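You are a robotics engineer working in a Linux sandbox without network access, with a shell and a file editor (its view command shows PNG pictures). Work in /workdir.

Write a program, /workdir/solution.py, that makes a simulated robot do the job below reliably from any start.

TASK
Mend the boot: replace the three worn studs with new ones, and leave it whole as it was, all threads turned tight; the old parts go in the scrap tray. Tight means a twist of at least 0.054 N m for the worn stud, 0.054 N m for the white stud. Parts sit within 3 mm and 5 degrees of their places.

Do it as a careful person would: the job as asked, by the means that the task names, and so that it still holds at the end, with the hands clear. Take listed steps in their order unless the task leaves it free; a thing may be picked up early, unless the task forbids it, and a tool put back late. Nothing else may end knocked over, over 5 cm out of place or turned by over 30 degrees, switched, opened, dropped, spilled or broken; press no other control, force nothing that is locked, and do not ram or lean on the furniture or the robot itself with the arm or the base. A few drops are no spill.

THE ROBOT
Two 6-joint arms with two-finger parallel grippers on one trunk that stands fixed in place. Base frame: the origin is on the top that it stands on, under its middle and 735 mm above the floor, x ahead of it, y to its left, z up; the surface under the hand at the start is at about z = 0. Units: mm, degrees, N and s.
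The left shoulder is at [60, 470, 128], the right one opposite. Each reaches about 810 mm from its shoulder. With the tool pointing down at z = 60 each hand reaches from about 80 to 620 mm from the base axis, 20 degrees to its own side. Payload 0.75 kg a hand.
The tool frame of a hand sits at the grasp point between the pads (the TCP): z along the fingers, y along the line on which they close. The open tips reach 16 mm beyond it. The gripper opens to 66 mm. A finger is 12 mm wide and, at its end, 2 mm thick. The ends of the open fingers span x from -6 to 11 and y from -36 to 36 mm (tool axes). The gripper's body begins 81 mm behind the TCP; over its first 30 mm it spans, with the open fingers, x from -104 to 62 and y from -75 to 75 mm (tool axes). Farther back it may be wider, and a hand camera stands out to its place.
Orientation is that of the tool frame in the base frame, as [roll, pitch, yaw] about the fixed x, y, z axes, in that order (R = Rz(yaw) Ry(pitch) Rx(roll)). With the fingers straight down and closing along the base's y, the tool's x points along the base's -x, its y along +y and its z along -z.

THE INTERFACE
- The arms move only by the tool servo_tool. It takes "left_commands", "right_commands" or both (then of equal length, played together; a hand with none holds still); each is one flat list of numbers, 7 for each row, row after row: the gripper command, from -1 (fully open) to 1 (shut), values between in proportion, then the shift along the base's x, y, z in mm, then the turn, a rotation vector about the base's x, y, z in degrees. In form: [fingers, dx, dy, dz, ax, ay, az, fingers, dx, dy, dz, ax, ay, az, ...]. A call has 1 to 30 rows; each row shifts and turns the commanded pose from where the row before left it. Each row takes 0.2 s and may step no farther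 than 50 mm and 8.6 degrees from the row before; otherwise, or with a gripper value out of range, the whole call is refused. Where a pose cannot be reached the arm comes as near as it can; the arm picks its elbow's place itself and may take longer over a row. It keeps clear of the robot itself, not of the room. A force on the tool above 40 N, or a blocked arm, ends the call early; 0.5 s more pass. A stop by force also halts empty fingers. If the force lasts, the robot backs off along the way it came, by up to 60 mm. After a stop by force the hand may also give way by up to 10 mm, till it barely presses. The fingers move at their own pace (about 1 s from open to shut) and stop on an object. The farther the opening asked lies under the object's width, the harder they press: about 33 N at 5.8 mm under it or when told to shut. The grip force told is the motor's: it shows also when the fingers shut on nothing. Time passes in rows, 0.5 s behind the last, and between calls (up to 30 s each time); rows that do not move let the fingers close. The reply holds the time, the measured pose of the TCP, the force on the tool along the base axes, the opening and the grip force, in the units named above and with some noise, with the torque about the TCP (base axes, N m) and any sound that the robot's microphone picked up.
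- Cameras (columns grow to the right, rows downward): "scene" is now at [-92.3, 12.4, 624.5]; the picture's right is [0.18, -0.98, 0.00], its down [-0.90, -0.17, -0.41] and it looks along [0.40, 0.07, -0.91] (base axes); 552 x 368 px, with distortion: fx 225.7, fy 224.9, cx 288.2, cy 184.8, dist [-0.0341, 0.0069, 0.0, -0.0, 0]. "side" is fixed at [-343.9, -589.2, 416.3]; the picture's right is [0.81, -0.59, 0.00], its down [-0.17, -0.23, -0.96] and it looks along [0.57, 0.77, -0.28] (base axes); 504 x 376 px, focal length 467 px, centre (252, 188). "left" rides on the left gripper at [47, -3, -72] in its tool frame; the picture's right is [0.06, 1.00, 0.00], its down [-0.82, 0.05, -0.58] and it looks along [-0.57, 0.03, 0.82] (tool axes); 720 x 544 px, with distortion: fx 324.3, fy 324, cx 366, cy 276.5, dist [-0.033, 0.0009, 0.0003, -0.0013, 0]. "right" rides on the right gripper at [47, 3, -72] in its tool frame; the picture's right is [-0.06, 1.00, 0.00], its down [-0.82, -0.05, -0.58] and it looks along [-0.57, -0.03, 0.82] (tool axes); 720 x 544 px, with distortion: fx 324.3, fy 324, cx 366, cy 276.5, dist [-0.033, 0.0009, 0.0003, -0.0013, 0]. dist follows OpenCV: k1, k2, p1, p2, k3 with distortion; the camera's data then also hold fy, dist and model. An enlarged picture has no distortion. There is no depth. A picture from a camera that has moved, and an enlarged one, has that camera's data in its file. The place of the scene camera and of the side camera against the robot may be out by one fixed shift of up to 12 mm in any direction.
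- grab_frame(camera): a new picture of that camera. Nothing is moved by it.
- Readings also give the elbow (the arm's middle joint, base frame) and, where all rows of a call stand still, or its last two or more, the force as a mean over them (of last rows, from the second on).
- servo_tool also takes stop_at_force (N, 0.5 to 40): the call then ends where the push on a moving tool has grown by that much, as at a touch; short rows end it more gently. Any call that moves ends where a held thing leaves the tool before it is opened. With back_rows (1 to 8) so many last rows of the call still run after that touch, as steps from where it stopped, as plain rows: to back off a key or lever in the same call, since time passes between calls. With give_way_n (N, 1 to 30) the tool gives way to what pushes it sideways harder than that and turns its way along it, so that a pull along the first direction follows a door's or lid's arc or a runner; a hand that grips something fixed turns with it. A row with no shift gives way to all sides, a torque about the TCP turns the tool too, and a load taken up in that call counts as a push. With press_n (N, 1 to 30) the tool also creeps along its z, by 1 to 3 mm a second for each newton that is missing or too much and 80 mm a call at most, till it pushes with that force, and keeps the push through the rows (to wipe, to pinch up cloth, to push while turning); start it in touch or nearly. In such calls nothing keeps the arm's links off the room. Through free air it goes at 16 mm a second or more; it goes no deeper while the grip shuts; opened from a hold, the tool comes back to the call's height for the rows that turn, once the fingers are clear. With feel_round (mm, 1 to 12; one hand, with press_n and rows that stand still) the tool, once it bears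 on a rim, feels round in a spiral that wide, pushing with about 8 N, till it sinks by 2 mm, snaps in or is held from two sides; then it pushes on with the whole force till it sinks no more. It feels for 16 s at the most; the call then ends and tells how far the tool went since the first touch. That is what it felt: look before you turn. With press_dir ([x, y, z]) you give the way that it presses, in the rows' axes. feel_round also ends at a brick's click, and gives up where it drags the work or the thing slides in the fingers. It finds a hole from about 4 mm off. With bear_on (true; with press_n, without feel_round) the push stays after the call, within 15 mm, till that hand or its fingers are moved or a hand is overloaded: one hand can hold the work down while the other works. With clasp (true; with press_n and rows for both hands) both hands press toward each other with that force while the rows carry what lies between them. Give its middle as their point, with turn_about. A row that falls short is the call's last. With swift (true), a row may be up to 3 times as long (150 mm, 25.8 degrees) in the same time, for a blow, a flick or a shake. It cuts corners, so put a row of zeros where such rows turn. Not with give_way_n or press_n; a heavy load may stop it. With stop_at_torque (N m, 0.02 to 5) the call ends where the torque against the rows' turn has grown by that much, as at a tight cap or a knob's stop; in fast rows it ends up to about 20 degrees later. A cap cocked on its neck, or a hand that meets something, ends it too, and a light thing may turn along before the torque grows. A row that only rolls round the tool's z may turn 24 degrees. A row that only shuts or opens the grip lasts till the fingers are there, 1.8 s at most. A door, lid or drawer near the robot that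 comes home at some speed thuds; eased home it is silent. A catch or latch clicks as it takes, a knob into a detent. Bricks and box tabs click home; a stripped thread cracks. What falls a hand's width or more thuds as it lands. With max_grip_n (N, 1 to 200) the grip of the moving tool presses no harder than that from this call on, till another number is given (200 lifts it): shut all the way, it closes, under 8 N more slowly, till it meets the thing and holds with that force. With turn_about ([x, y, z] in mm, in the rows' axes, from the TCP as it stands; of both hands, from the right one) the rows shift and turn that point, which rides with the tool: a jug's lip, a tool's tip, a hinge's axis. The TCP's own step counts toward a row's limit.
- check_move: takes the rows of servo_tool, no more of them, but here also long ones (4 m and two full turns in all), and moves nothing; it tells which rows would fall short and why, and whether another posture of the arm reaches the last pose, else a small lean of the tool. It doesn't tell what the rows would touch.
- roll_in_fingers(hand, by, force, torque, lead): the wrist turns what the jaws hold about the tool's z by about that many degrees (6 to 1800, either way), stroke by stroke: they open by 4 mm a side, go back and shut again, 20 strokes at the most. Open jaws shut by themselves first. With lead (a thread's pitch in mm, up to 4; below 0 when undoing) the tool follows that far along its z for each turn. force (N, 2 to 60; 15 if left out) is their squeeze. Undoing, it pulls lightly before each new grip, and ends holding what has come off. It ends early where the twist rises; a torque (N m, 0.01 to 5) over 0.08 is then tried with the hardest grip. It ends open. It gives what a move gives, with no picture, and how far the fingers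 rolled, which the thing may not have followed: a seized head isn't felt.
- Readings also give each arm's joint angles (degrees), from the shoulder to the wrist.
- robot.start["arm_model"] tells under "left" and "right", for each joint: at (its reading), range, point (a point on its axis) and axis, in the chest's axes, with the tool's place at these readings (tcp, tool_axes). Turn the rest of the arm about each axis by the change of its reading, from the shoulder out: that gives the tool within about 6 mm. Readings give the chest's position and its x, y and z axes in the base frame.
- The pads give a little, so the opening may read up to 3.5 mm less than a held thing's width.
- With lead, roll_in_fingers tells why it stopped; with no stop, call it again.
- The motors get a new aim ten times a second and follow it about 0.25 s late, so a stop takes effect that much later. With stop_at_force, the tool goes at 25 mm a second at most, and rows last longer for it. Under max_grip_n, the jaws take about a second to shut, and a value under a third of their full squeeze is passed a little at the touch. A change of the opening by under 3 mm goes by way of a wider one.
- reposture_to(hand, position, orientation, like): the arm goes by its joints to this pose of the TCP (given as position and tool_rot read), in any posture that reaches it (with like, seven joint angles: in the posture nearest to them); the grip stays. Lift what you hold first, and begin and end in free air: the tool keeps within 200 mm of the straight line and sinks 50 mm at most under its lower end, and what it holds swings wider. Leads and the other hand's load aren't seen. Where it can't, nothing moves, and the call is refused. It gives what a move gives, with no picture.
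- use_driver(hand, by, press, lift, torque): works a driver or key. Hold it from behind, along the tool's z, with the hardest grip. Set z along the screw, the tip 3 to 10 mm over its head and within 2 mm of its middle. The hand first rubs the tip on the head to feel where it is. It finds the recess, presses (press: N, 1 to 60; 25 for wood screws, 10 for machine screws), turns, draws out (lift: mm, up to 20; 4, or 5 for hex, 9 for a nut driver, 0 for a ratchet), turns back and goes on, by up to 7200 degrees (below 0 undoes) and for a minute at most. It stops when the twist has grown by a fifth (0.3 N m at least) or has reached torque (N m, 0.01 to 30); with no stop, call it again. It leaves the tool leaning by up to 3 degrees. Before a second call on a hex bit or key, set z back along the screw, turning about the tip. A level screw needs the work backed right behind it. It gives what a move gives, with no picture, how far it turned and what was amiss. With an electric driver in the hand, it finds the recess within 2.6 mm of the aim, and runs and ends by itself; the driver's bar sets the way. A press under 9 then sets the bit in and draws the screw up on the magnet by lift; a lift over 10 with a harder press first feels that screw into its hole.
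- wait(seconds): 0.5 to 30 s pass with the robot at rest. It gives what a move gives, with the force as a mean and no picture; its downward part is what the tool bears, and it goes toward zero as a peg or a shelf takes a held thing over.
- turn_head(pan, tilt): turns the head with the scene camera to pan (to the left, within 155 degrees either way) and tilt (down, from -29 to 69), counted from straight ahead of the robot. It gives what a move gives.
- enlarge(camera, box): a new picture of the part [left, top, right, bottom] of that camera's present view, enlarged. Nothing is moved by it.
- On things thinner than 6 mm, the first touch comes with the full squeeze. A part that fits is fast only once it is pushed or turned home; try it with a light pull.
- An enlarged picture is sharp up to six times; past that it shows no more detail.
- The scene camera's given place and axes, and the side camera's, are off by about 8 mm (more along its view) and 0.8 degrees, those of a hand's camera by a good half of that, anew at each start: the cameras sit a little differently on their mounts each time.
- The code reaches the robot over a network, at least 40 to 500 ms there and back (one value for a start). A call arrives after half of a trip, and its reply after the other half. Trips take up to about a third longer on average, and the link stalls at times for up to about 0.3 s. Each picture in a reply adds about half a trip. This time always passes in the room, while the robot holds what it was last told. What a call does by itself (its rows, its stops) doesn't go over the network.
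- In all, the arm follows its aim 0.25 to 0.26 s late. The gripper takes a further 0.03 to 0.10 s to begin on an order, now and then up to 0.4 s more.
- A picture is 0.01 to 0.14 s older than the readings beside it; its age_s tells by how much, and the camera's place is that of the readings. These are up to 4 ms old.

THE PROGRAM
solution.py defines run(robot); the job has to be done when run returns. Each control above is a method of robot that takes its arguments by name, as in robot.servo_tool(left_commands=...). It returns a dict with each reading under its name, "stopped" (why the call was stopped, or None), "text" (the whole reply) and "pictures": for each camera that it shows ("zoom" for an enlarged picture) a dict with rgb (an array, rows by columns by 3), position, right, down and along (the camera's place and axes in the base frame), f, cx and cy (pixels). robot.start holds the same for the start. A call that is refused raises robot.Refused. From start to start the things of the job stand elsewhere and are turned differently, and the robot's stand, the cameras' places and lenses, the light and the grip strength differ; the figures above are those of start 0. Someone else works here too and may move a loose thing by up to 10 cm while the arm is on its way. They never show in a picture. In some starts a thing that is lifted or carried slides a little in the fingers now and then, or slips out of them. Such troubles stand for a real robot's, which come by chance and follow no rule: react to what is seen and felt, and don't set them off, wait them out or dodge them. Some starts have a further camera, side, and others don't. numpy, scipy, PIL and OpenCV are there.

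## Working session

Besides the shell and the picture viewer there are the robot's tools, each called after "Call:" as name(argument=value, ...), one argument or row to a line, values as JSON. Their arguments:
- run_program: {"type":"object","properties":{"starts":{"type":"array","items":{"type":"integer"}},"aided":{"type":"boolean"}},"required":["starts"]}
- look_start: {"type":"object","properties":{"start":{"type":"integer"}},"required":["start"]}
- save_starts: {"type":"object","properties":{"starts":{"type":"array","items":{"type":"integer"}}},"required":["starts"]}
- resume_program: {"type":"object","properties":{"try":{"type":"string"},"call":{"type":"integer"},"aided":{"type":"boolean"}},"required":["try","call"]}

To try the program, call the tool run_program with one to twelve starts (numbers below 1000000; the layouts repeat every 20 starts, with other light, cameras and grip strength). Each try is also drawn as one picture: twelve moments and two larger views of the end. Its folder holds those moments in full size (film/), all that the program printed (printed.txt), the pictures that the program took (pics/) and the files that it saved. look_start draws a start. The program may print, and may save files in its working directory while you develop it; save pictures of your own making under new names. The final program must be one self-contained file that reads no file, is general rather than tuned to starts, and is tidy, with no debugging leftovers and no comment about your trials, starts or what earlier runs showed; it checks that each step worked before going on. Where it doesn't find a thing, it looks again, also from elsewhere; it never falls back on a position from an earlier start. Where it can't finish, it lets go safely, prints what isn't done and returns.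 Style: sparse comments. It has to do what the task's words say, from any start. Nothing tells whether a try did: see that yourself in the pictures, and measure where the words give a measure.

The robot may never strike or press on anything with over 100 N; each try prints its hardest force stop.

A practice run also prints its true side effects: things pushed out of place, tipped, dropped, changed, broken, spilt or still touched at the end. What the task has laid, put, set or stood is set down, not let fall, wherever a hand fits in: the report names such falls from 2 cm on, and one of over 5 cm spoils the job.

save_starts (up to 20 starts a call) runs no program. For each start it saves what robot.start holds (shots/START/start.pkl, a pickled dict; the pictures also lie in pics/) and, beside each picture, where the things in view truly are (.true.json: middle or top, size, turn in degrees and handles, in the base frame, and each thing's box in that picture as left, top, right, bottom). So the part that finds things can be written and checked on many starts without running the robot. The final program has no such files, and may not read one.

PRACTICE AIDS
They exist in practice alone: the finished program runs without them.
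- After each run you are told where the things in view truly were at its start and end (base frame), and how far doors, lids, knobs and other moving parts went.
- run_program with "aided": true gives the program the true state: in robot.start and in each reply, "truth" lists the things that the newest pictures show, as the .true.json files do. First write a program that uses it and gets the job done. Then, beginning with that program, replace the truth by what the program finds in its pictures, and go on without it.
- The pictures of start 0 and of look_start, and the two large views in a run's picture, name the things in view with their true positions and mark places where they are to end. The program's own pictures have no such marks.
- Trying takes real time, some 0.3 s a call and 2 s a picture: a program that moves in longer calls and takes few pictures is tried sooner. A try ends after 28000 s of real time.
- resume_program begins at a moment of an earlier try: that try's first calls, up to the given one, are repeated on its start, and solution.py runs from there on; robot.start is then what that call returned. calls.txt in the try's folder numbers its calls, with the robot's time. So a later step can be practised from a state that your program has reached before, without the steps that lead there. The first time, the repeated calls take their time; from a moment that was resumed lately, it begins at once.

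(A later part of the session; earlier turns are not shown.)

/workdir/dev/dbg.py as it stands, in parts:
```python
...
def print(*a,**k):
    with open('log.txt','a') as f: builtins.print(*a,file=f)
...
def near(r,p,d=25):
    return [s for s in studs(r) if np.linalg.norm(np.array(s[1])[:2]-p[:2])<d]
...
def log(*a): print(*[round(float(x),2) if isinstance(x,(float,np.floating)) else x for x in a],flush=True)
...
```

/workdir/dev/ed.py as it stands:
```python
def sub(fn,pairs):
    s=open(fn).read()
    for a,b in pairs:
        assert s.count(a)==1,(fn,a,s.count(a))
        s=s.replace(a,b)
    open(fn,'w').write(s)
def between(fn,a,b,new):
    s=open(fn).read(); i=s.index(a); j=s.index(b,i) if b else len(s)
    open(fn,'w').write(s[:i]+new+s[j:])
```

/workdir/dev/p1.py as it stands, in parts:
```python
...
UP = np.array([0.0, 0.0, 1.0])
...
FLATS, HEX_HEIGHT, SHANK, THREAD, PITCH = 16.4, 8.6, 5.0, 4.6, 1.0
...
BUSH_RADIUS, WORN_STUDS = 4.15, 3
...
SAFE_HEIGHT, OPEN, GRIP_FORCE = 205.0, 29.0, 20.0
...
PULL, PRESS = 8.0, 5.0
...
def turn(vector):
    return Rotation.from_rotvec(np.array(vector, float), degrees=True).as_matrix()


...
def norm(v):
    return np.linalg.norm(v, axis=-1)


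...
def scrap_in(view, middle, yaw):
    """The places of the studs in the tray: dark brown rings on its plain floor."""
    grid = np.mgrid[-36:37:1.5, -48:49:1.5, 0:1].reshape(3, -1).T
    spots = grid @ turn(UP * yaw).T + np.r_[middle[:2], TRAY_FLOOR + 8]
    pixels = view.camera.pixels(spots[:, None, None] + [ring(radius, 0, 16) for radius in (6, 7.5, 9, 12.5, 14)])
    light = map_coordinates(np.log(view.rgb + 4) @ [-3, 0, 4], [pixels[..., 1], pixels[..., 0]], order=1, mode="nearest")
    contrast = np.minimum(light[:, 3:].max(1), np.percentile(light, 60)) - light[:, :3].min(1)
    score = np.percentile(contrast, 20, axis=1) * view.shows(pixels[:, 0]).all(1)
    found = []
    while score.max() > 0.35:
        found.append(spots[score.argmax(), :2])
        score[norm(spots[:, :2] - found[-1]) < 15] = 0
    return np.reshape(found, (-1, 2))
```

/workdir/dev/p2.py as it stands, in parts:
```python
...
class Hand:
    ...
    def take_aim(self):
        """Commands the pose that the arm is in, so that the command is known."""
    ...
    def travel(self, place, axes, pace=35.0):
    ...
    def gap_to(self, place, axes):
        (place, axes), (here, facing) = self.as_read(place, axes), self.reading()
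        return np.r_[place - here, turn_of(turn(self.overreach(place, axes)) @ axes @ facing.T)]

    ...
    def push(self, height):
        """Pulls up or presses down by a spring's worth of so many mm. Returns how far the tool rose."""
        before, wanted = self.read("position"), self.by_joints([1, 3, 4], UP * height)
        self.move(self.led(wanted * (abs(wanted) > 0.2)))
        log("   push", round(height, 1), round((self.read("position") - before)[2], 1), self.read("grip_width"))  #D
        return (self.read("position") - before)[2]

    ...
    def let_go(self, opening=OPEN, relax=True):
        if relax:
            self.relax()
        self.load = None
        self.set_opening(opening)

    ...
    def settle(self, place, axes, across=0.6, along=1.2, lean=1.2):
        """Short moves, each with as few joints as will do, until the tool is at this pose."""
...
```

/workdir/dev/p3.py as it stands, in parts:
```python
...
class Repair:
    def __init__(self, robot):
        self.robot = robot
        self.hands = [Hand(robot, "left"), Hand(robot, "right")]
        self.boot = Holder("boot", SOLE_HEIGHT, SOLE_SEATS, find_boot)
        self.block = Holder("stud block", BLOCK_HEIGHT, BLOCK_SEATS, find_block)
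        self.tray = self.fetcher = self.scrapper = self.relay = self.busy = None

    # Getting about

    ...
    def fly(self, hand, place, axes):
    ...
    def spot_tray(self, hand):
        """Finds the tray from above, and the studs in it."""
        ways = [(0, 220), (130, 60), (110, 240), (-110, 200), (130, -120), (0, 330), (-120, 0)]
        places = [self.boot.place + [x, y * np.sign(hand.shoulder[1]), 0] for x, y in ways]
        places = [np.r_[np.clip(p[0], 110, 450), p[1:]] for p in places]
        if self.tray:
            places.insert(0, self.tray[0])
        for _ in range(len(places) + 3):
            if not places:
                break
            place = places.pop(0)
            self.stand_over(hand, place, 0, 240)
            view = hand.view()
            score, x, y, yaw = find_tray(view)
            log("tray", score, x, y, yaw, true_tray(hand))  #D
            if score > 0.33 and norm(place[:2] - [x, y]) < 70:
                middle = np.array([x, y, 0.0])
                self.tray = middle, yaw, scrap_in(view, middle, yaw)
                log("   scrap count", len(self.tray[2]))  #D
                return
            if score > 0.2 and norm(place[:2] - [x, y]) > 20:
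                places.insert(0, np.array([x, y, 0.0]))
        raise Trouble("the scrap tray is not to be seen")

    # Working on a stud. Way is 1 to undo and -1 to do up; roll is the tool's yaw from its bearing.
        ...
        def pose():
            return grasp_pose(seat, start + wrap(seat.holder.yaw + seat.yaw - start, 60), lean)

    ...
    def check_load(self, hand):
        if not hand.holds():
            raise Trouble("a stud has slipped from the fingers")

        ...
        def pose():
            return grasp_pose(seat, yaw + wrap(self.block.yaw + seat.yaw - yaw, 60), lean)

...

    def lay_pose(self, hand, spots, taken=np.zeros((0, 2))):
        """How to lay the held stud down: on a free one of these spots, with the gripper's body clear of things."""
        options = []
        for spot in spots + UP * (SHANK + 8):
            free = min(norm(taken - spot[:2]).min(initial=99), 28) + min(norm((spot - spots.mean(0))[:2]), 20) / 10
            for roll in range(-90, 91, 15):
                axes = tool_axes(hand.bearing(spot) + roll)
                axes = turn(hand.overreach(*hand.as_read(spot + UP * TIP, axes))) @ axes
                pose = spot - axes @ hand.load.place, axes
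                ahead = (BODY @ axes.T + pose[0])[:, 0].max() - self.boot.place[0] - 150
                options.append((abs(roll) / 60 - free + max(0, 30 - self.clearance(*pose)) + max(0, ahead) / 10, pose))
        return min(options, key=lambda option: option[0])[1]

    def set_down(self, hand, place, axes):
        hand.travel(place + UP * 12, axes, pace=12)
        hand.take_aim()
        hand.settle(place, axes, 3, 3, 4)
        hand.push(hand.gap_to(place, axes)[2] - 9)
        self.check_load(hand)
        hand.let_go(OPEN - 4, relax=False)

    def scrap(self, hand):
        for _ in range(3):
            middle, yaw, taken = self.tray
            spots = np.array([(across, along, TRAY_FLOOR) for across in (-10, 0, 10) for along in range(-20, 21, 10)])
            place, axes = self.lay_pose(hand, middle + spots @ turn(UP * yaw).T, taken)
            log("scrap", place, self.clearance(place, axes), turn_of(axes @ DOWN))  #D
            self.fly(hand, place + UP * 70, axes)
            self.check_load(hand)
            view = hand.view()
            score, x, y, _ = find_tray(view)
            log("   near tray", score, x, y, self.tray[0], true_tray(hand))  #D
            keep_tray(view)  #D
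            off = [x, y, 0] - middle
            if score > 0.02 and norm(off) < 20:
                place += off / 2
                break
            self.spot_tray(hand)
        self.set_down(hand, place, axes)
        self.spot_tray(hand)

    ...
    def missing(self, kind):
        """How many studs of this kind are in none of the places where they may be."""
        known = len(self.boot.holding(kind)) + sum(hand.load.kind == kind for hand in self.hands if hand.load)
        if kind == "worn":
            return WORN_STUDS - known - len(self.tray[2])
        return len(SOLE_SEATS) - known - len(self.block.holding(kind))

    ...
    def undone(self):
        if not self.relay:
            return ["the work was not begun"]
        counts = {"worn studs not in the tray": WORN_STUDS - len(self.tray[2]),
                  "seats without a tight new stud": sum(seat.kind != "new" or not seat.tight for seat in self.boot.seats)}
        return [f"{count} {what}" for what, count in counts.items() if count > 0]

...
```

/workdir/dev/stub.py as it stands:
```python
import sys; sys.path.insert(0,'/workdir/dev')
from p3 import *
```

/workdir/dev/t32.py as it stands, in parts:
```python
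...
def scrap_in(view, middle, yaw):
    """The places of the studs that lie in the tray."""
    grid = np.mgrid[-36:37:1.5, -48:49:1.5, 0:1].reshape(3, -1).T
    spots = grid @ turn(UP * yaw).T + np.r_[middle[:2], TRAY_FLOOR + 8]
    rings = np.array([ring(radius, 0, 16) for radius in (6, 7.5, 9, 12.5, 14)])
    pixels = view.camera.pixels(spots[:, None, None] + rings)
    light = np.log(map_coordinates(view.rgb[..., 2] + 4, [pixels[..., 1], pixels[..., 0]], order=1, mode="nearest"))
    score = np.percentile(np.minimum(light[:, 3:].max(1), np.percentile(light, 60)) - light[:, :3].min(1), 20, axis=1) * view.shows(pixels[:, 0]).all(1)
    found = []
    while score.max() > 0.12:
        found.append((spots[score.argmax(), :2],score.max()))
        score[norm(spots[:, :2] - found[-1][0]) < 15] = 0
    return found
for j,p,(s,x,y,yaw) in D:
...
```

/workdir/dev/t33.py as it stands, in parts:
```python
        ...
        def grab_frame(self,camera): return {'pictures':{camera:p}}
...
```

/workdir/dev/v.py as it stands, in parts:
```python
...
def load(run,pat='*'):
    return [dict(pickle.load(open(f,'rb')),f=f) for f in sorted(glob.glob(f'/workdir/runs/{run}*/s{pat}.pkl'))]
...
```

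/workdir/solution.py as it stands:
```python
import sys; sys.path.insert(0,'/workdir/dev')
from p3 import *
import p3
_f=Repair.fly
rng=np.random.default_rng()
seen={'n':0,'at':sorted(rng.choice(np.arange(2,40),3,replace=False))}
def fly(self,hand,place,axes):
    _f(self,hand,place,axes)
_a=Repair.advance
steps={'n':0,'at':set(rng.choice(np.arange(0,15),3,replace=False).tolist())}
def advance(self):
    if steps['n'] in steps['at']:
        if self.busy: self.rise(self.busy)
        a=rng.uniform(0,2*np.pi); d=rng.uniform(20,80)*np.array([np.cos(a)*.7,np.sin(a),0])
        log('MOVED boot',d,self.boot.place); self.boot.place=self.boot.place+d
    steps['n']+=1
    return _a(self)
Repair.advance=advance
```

```bash
cd /workdir; cp dev/stub.py solution.py; for s in 133 135; do echo == $s; grep -n "STOP" -B12 -A3 runs/041_start$s/log.txt | grep -vE "colour|pic " | cut -c1-230; grep -n MOVED runs/041_start$s/log.txt; done; echo; grep -n "STOP" -B6 -A2 runs/035_start229/log.txt | grep -vE "colour|pic " | cut -c1-230
```

```text
== 133
260-== step ('left', 'worn') [(None, False), ('new', True), ('new', True), (None, False), (None, False), ('new', True)]
261-scrap [152.03 304.38  40.13] 36.5 [  6.65   6.27 -50.93]
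262-      HELD 399.8 w 15.2 slide,tilt (np.float64(4.4), 26) [152.63 300.69 204.43]
263-      HELD 402.1 w 15.2 slide,tilt (np.float64(4.0), 18) [152.63 301.99 112.03]
264-   load (np.float64(0.5), 1, 0) [-0.12 -0.07  0.19  0.01 -0.42 -0.81] 0.8 [ 0.14  0.07 16.19] -0.6
265-   near tray 0.02 161.0 294.0 [161. 297.   0.] [([157.0, 285.0, 19.0], -87.0)]
267-      HELD 406.9 w 15.2 slide,tilt (np.float64(2.8), 8) [152.13 300.29  55.53]
268-      try 0 [ -0.11   2.49 -15.2 ] want [-0.34  1.    2.65 -0.5  -4.98  0.  ] got [-1.24  0.39  1.64 -1.33 -5.09 -0.41] lag [-1.55  0.12 -0.56  0.09 -0.46  0.03] q [-13.38 141.59]
269-      try 1 [-8.11  5.29 -6.  ] want [0.   1.6  0.   2.1  1.43 0.  ] got [-0.59  0.81 -0.63  1.11  1.02 -0.54] lag [-1.55  0.5  -0.56  0.79 -0.42  0.03] q [-12.99 143.23]
270-      try 2 [-7.01  4.49 -5.4 ] want [0.   1.5  0.   1.75 1.2  0.  ] got [-0.1   0.53 -0.48  0.85  1.16  0.42] lag [-1.51  0.99 -0.15  1.2  -0.42  0.26] q [-12.18 142.6 ]
271-      try 3 [-4.71  3.49 -5.5 ] want [ 1.6  -0.73  2.12 -1.13 -2.07  0.54] got [ 1.74 -2.39  2.09 -1.64 -2.44  0.84] lag [-1.17  1.33  0.13  1.47 -0.42  0.27] q [-11.65 142.12]
272:   STOP stopped in row 4 (left hand): the force on the tool passed its limit at 42 N (the readings are from after the stop); the commanded pose is now the measured one
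273-      attempt:497 > work:473 > advance:17 > advance:420 > scrap:396 > set_down:374 > settle:325 > move:240
274-      at 417.6 [153.83 298.99  45.73] [('white', [147.0, -161.0, 31.0], -90.0, 0), ('white', [186.0, -47.0, 140.0], -90.0, 0), ('white', [128.0, 11.0, 140.0], -90.0, 0), ('white', [147.0, -208.0, 31.0], -90.0, 0), ('white', [1
275-checkpoint 6 time 417.6
290:MOVED boot [24.2  49.62  0.  ] [157.43  38.73 134.  ]
360:MOVED boot [ 15.76 -25.85   0.  ] [181.63  88.34 134.  ]
564:MOVED boot [-12.01  14.     0.  ] [158.95  40.23 134.  ]
== 135
95-   push 8.0 5.1 15.2
96-checkpoint 1 time 125.3
97-MOVED boot [54.4   5.07  0.  ] [211.6   40.23 134.  ]
98-
99-== step ('left', 'worn') [('worn', True), ('new', True), ('new', True), (None, False), ('worn', True), ('new', True)]
100-scrap [207.73 244.99  40.19] 14.87 [  0.     0.   -12.91]
101-      HELD 130.8 w 15.2 slide,tilt (np.float64(-0.7), 6) [208.75 241.74 206.15]
102-      HELD 132.9 w 15.2 slide,tilt (np.float64(-0.6), 1) [207.75 243.74 114.25]
103-   load (np.float64(0.0), 0, 0) [ 0.31 -0.05 -0.2  -0.02  0.5  -0.1 ] 0.88 [-0.15  0.05 15.39] 0.8
104-   near tray 0.09 230.0 240.0 [227. 234.   0.] [([223.0, 236.0, 19.0], 178.0)]
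106-      try 0 [ -1.12   3.55 -17.66] want [ 0.    3.79  0.   -0.38 -0.31  0.  ] got [-0.29  1.17 -0.51 -0.17 -0.2  -1.8 ] lag [-1.55 -0.25 -0.55 -0.25 -0.15  0.15] q [ -7.38 133.14]
107:   STOP stopped in row 4 (left hand): the force on the tool passed its limit at 40 N (the readings are from after the stop); the commanded pose is now the measured one
108-      attempt:497 > work:473 > advance:17 > advance:420 > scrap:396 > set_down:374 > settle:325 > move:240
109-      at 141.8 [212.95 243.04  54.75] [('white', [197.0, -161.0, 31.0], -90.0, 0), ('white', [236.0, -48.0, 140.0], -90.0, 0), ('white', [178.0, 10.0, 140.0], -90.0, 0), ('white', [197.0, -208.0, 31.0], -90.0, 0), ('white', [1
110-checkpoint 2 time 141.8
97:MOVED boot [54.4   5.07  0.  ] [211.6   40.23 134.  ]
295:MOVED boot [-14.96  27.04   0.  ] [205.57  42.55 134.  ]
359:MOVED boot [30.47 57.07  0.  ] [210.45  40.73 134.  ]

332-      HELD 467.5 w 15.2 slide,tilt (np.float64(2.1), 1) [337.07   6.2  171.44]
333-      try 0 [  2.2   -0.14 -26.1 ] want [ 0.42 -0.12  5.18 -1.81 -3.53 -0.29] got [ 0.43  0.03  5.39 -1.82 -3.66 -0.38] lag [-1.56 -0.12 -0.58 -0.19 -0.17  0.17] q [42.4  30.54]
334-   settled 1 [ 0.1  -0.14  2.5   0.19 -0.11 -0.1 ]
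335-   load (np.float64(0.0), 0) [-0.12  0.04  0.78 -0.16  1.1  -0.81] 0.75 [ 0.44 -0.04 17.09] -4.8
336-look right boot [ 0.76 -0.5  -0.22  0.13  0.02  0.27] 0.79 -> [-0.27  1.3   0.12] [-0.86 -2.6  -2.89]
338:   STOP stopped in row 4 (right hand): the force on the tool passed its limit at 40 N (the readings are from after the stop); the commanded pose is now the measured one
339-      attempt:493 > work:469 > advance:421 > start_thread:309 > settle:322 > move:237
340-      at 469.8 [337.13   6.4  157.92] [('white', [297.0, -161.0, 31.0], -90.0, 0), ('white', [336.0, -48.0, 140.0], -90.0, 0), ('white', [278.0, 9.0, 140.0], -90.0, 0), ('white', [297.0, -208.0, 31.0], -90.0, 0), ('white', [33
```

```bash
cd /workdir; grep -E "^scrap|near tray|^tray" runs/041_start133/log.txt | cut -c1-130; grep -n -A7 "^scrap" runs/041_start133/log.txt | grep -E "try|settled|push" | cut -c1-200 | head -20; ls runs/041_start133/film; grep -E " (39[5-9]|40[0-9]|41[0-9])\.[0-9] s" runs/041_start133/calls.txt; grep -n "pic" runs/041_start133/log.txt | sed -n '/^26[0-9]/p'
```

```text
tray 0.76 167.0 288.0 0.0 [([157.0, 287.0, 19.0], -87.0)]
scrap [158.19 305.51  39.16] 40.8 [  5.17   4.96 -51.86]
   near tray 0.06 167.0 294.0 [167. 288.   0.] [([157.0, 287.0, 19.0], -87.0)]
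tray 0.84 158.0 294.0 3.0 [([157.0, 286.0, 19.0], -87.0)]
scrap [159.37 273.55  39.3 ] 33.71 [  0.77   0.58 -43.69]
   near tray 0.31 167.0 294.0 [158. 294.   0.] [([157.0, 286.0, 19.0], -87.0)]
tray 0.63 161.0 297.0 0.0 [([157.0, 285.0, 19.0], -87.0)]
scrap [152.03 304.38  40.13] 36.5 [  6.65   6.27 -50.93]
   near tray 0.02 161.0 294.0 [161. 297.   0.] [([157.0, 285.0, 19.0], -87.0)]
scrap [171.7  315.44  41.1 ] 16.58 [  4.28   3.72 -34.61]
   near tray 0.02 338.0 204.0 [161. 297.   0.] [([154.0, 285.0, 19.0], -86.0)]
tray 0.64 164.0 288.0 6.0 [([154.0, 285.0, 19.0], -86.0)]
scrap [172.42 307.75  40.91] 13.27 [  3.03   2.62 -36.09]
   near tray 0.03 329.0 195.0 [164. 288.   0.] [([154.0, 285.0, 19.0], -86.0)]
tray 0.63 161.0 288.0 3.0 [([154.0, 285.0, 19.0], -86.0)]
scrap [170.49 307.25  40.9 ] 14.12 [  3.26   2.78 -36.57]
   near tray 0.03 320.0 195.0 [161. 288.   0.] [([154.0, 285.0, 19.0], -86.0)]
tray 0.68 164.0 288.0 0.0 [([154.0, 285.0, 19.0], -86.0)]
tray 0.61 164.0 288.0 6.0 [([154.0, 285.0, 19.0], -86.0)]
110-      try 0 [ -0.09   3.55 -15.1 ] want [-0.47  0.39  3.18 -0.62 -5.55  0.1 ] got [-0.43 -0.42  2.95 -0.73 -5.18  0.16] lag [-1.55 -0.25 -0.55 -0.25 -0.15  0.15] q [-13.44 142.34]
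191-      try 0 [ -0.19   2.18 -14.12] want [-0.27  1.03  2.53 -0.59 -4.83  0.21] got [-0.18  1.57  2.07 -0.67 -4.86  0.5 ] lag [-1.55  0.45 -0.56 -0.17 -0.47  0.03] q [-12.98 141.53]
268-      try 0 [ -0.11   2.49 -15.2 ] want [-0.34  1.    2.65 -0.5  -4.98  0.  ] got [-1.24  0.39  1.64 -1.33 -5.09 -0.41] lag [-1.55  0.12 -0.56  0.09 -0.46  0.03] q [-13.38 141.59]
00_0s.png
01_40s.png
02_76s.png
03_127s.png
04_185s.png
05_262s.png
06_364s.png
07_508s.png
08_664s.png
09_820s.png
10_958s.png
11_1113s.png
206 396.2 s servo_tool
207 399.8 s servo_tool
208 402.1 s servo_tool
209 402.4 s grab_frame
210 406.9 s servo_tool
211 407.9 s reposture_to
212 409.9 s servo_tool
213 411.6 s servo_tool
214 413.4 s servo_tool
215 415.2 s servo_tool
216 416.6 s servo_tool
217 417.6 s reposture_to
218 418.6 s reposture_to
266:      pic 30
```

```bash
cd /workdir; cat > solution.py <<'E'
def run(robot):
    print({k:v for k,v in robot.start.items() if k.startswith('left')})
    robot.turn_head(pan=62,tilt=55)
    robot.grab_frame(camera='scene'); robot.grab_frame(camera='left')
    try: robot.grab_frame(camera='side')
    except Exception as e: print(e)
E
```

```text
(no output)
```

Call:
resume_program(
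  try="041_start133",
  call=213,
  aided=true,
)

```text
start 133: the program ran to its end; ended at 415 s after 4 calls; force stops 0; side effects: worn stud3 is still touched; worn stud4 is still touched; picture: runs/042_start133/film.png
truly, at the start (base frame, mm): white stud middle [147.0, -161.0, 31.0], turned -90.0 degrees; white stud middle [186.0, -48.0, 140.0], turned -90.0 degrees; white stud middle [128.0, 10.0, 140.0], turned -90.0 degrees; white stud middle [147.0, -208.0, 31.0], turned -90.0 degrees; white stud middle [147.0, -255.0, 31.0], turned -90.0 degrees; white stud middle [178.0, 140.0, 140.0], turned -90.0 degrees; worn stud middle [134.0, -48.0, 137.0], turned -90.0 degrees; worn stud middle [186.0, 10.0, 137.0], turned -90.0 degrees; worn stud middle [135.0, 140.0, 137.0], turned -90.0 degrees; scrap tray top [157.0, 287.0, 12.0], turned -87.0 degrees; boot stand middle [157.0, 42.0, 71.0], turned -90.0 degrees; stud leaflet middle [489.0, 11.0, 133.0], turned -91.0 degrees; red work board middle [157.0, 42.0, 4.0], turned -90.0 degrees; stud block middle [147.0, -208.0, 16.0], turned -90.0 degrees; scrap tray middle [157.0, 287.0, 19.0], turned -87.0 degrees
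truly, at the end (base frame, mm): white stud middle [147.0, -161.0, 31.0], turned -90.0 degrees; white stud middle [186.0, -47.0, 140.0], turned -90.0 degrees; white stud middle [128.0, 11.0, 140.0], turned -90.0 degrees; white stud middle [147.0, -208.0, 31.0], turned -90.0 degrees; white stud middle [147.0, -255.0, 31.0], turned -90.0 degrees; white stud middle [178.0, 141.0, 140.0], turned -90.0 degrees; worn stud middle [157.0, 271.0, 21.0], turned 113.0 degrees; worn stud middle [148.0, 314.0, 20.0], turned 116.0 degrees; worn stud middle [153.0, 301.0, 32.0], turned 103.0 degrees; scrap tray top [155.0, 285.0, 12.0], turned -86.0 degrees; scrap tray middle [155.0, 285.0, 19.0], turned -86.0 degrees; boot stand middle [157.0, 43.0, 71.0], turned -90.0 degrees; red work board middle [157.0, 42.0, 4.0], turned -90.0 degrees; stud block middle [147.0, -208.0, 16.0], turned -90.0 degrees; stud leaflet middle [489.0, 11.0, 133.0], turned -91.0 degrees
{'left_position': [170.2, 300.4, 43.7], 'left_tool_rot': [169.6, -4.8, 125.8], 'left_wrist_force': [6.2, -0.2, 20.9], 'left_torque': [-0.02, -0.1, -0.11], 'left_grip_width': 15.2, 'left_grip_force': 20.9, 'left_joint angles': [66.0, -12.2, 0.0, 142.6, -11.0, 56.9, 17.9], 'left_elbow': [58.2, 474.9, 434.1], "left joints allow a turn about the tool's z of": [190.0, -150.0]}
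```

```bash
cd /workdir/dev; cp stub.py ../solution.py; mkdir -p bak3; cp p1.py p2.py p3.py bak3/; python3 - <<'E'
from ed import *
sub('p3.py',[
('''        self.tray = self.fetcher = self.scrapper = self.relay = self.busy = None
''','''        self.tray = self.fetcher = self.scrapper = self.relay = self.busy = None
        self.laid, self.scrapped = [], 0
'''),
('''                middle = np.array([x, y, 0.0])
                self.tray = middle, yaw, scrap_in(view, middle, yaw)
                log("   scrap count", len(self.tray[2]))  #D
                return
''','''                middle = np.array([x, y, 0.0])
                studs = scrap_in(view, middle, yaw)
                if self.tray and norm(middle - self.tray[0]) > 20:
                    self.laid = studs
                self.tray, self.scrapped = (middle, yaw), len(studs)
                log("   scrap count", len(studs), studs, self.laid)  #D
                return
'''),
('''    def lay_pose(self, hand, spots, taken=np.zeros((0, 2))):
        """How to lay the held stud down: on a free one of these spots, with the gripper's body clear of things."""
        options = []
        for spot in spots + UP * (SHANK + 8):
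            free = min(norm(taken - spot[:2]).min(initial=99), 28) + min(norm((spot - spots.mean(0))[:2]), 20) / 10
''','''    def lay_pose(self, hand, spots):
        """How to lay the held stud down: on a free one of these spots, with the gripper's body clear of things."""
        options = []
        for spot in spots + UP * SHANK:
            free = min([28] + [norm(stud - spot[:2]) for stud in self.laid]) + min(norm((spot - spots.mean(0))[:2]), 20) / 10
'''),
('''        hand.travel(place + UP * 12, axes, pace=12)
        hand.take_aim()
        hand.settle(place, axes, 3, 3, 4)
        hand.push(hand.gap_to(place, axes)[2] - 9)
        self.check_load(hand)
        hand.let_go(OPEN - 4, relax=False)
''','''        """Lowers the held stud in light pushes until it bears, and lets go."""
        hand.travel(place + UP * 36, axes, pace=12)
        hand.take_aim()
        hand.settle(place + UP * 25, axes, 3, 3, 4)
        for _ in range(8):
            if hand.push(-PULL) > -PULL / 4 or hand.gap_to(place, axes)[2] > 0:
                break
        log("   set down", hand.gap_to(place, axes), near(hand.state, place, 70))  #D
        self.laid.append((hand.pose()[0] + hand.pose()[1] @ hand.load.place)[:2])
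        hand.let_go(OPEN - 4, relax=False)
'''),
('middle, yaw, taken = self.tray','middle, yaw = self.tray'),
('middle + spots @ turn(UP * yaw).T, taken)','middle + spots @ turn(UP * yaw).T)'),
('''            self.fly(hand, place + UP * 70, axes)
            self.check_load(hand)''','''            self.fly(hand, place + UP * 80, axes)
            self.check_load(hand)'''),
('''                self.fly(hand, place + UP * 70, axes)
                self.set_down''','''                self.fly(hand, place + UP * 80, axes)
                self.set_down'''),
('return WORN_STUDS - known - len(self.tray[2])','return WORN_STUDS - known - self.scrapped'),
('WORN_STUDS - len(self.tray[2]),','WORN_STUDS - self.scrapped,'),
])
sub('p1.py',[('    return np.reshape(found, (-1, 2))','    return found')])
E
grep -n "tray\[" p3.py; sed -n '/def lay_pose/,/# The job/p' p3.py
```

```text
167:            places.insert(0, self.tray[0])
179:                if self.tray and norm(middle - self.tray[0]) > 20:
397:            log("   near tray", score, x, y, self.tray[0], true_tray(hand))  #D
    def lay_pose(self, hand, spots):
        """How to lay the held stud down: on a free one of these spots, with the gripper's body clear of things."""
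        options = []
        for spot in spots + UP * SHANK:
            free = min([28] + [norm(stud - spot[:2]) for stud in self.laid]) + min(norm((spot - spots.mean(0))[:2]), 20) / 10
            for roll in range(-90, 91, 15):
                axes = tool_axes(hand.bearing(spot) + roll)
                axes = turn(hand.overreach(*hand.as_read(spot + UP * TIP, axes))) @ axes
                pose = spot - axes @ hand.load.place, axes
                ahead = (BODY @ axes.T + pose[0])[:, 0].max() - self.boot.place[0] - 150
                options.append((abs(roll) / 60 - free + max(0, 30 - self.clearance(*pose)) + max(0, ahead) / 10, pose))
        return min(options, key=lambda option: option[0])[1]

    def set_down(self, hand, place, axes):
        """Lowers the held stud in light pushes until it bears, and lets go."""
        hand.travel(place + UP * 36, axes, pace=12)
        hand.take_aim()
        hand.settle(place + UP * 25, axes, 3, 3, 4)
        for _ in range(8):
            if hand.push(-PULL) > -PULL / 4 or hand.gap_to(place, axes)[2] > 0:
                break
        log("   set down", hand.gap_to(place, axes), near(hand.state, place, 70))  #D
        self.laid.append((hand.pose()[0] + hand.pose()[1] @ hand.load.place)[:2])
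        hand.let_go(OPEN - 4, relax=False)

    def scrap(self, hand):
        for _ in range(3):
            middle, yaw = self.tray
            spots = np.array([(across, along, TRAY_FLOOR) for across in (-10, 0, 10) for along in range(-20, 21, 10)])
            place, axes = self.lay_pose(hand, middle + spots @ turn(UP * yaw).T)
            log("scrap", place, self.clearance(place, axes), turn_of(axes @ DOWN))  #D
            self.fly(hand, place + UP * 80, axes)
            self.check_load(hand)
            view = hand.view()
            score, x, y, _ = find_tray(view)
            log("   near tray", score, x, y, self.tray[0], true_tray(hand))  #D
            keep_tray(view)  #D
            off = [x, y, 0] - middle
            if score > 0.02 and norm(off) < 20:
                place += off / 2
                break
            self.spot_tray(hand)
        self.set_down(hand, place, axes)
        self.spot_tray(hand)

    # The job
```

```bash
cd /workdir/dev; python3 - <<'E'
from ed import *
sub('p3.py',[
('''            if hand.push(-PULL) > -PULL / 4 or hand.gap_to(place, axes)[2] > 0:
                break
''','''            sunk, height = -hand.push(-PULL), -hand.gap_to(place, axes)[2]
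            if height < (20 if sunk < PULL / 4 else -6):
                break
''')])
E
cp stub.py ../solution.py
```

```text
(no output)
```

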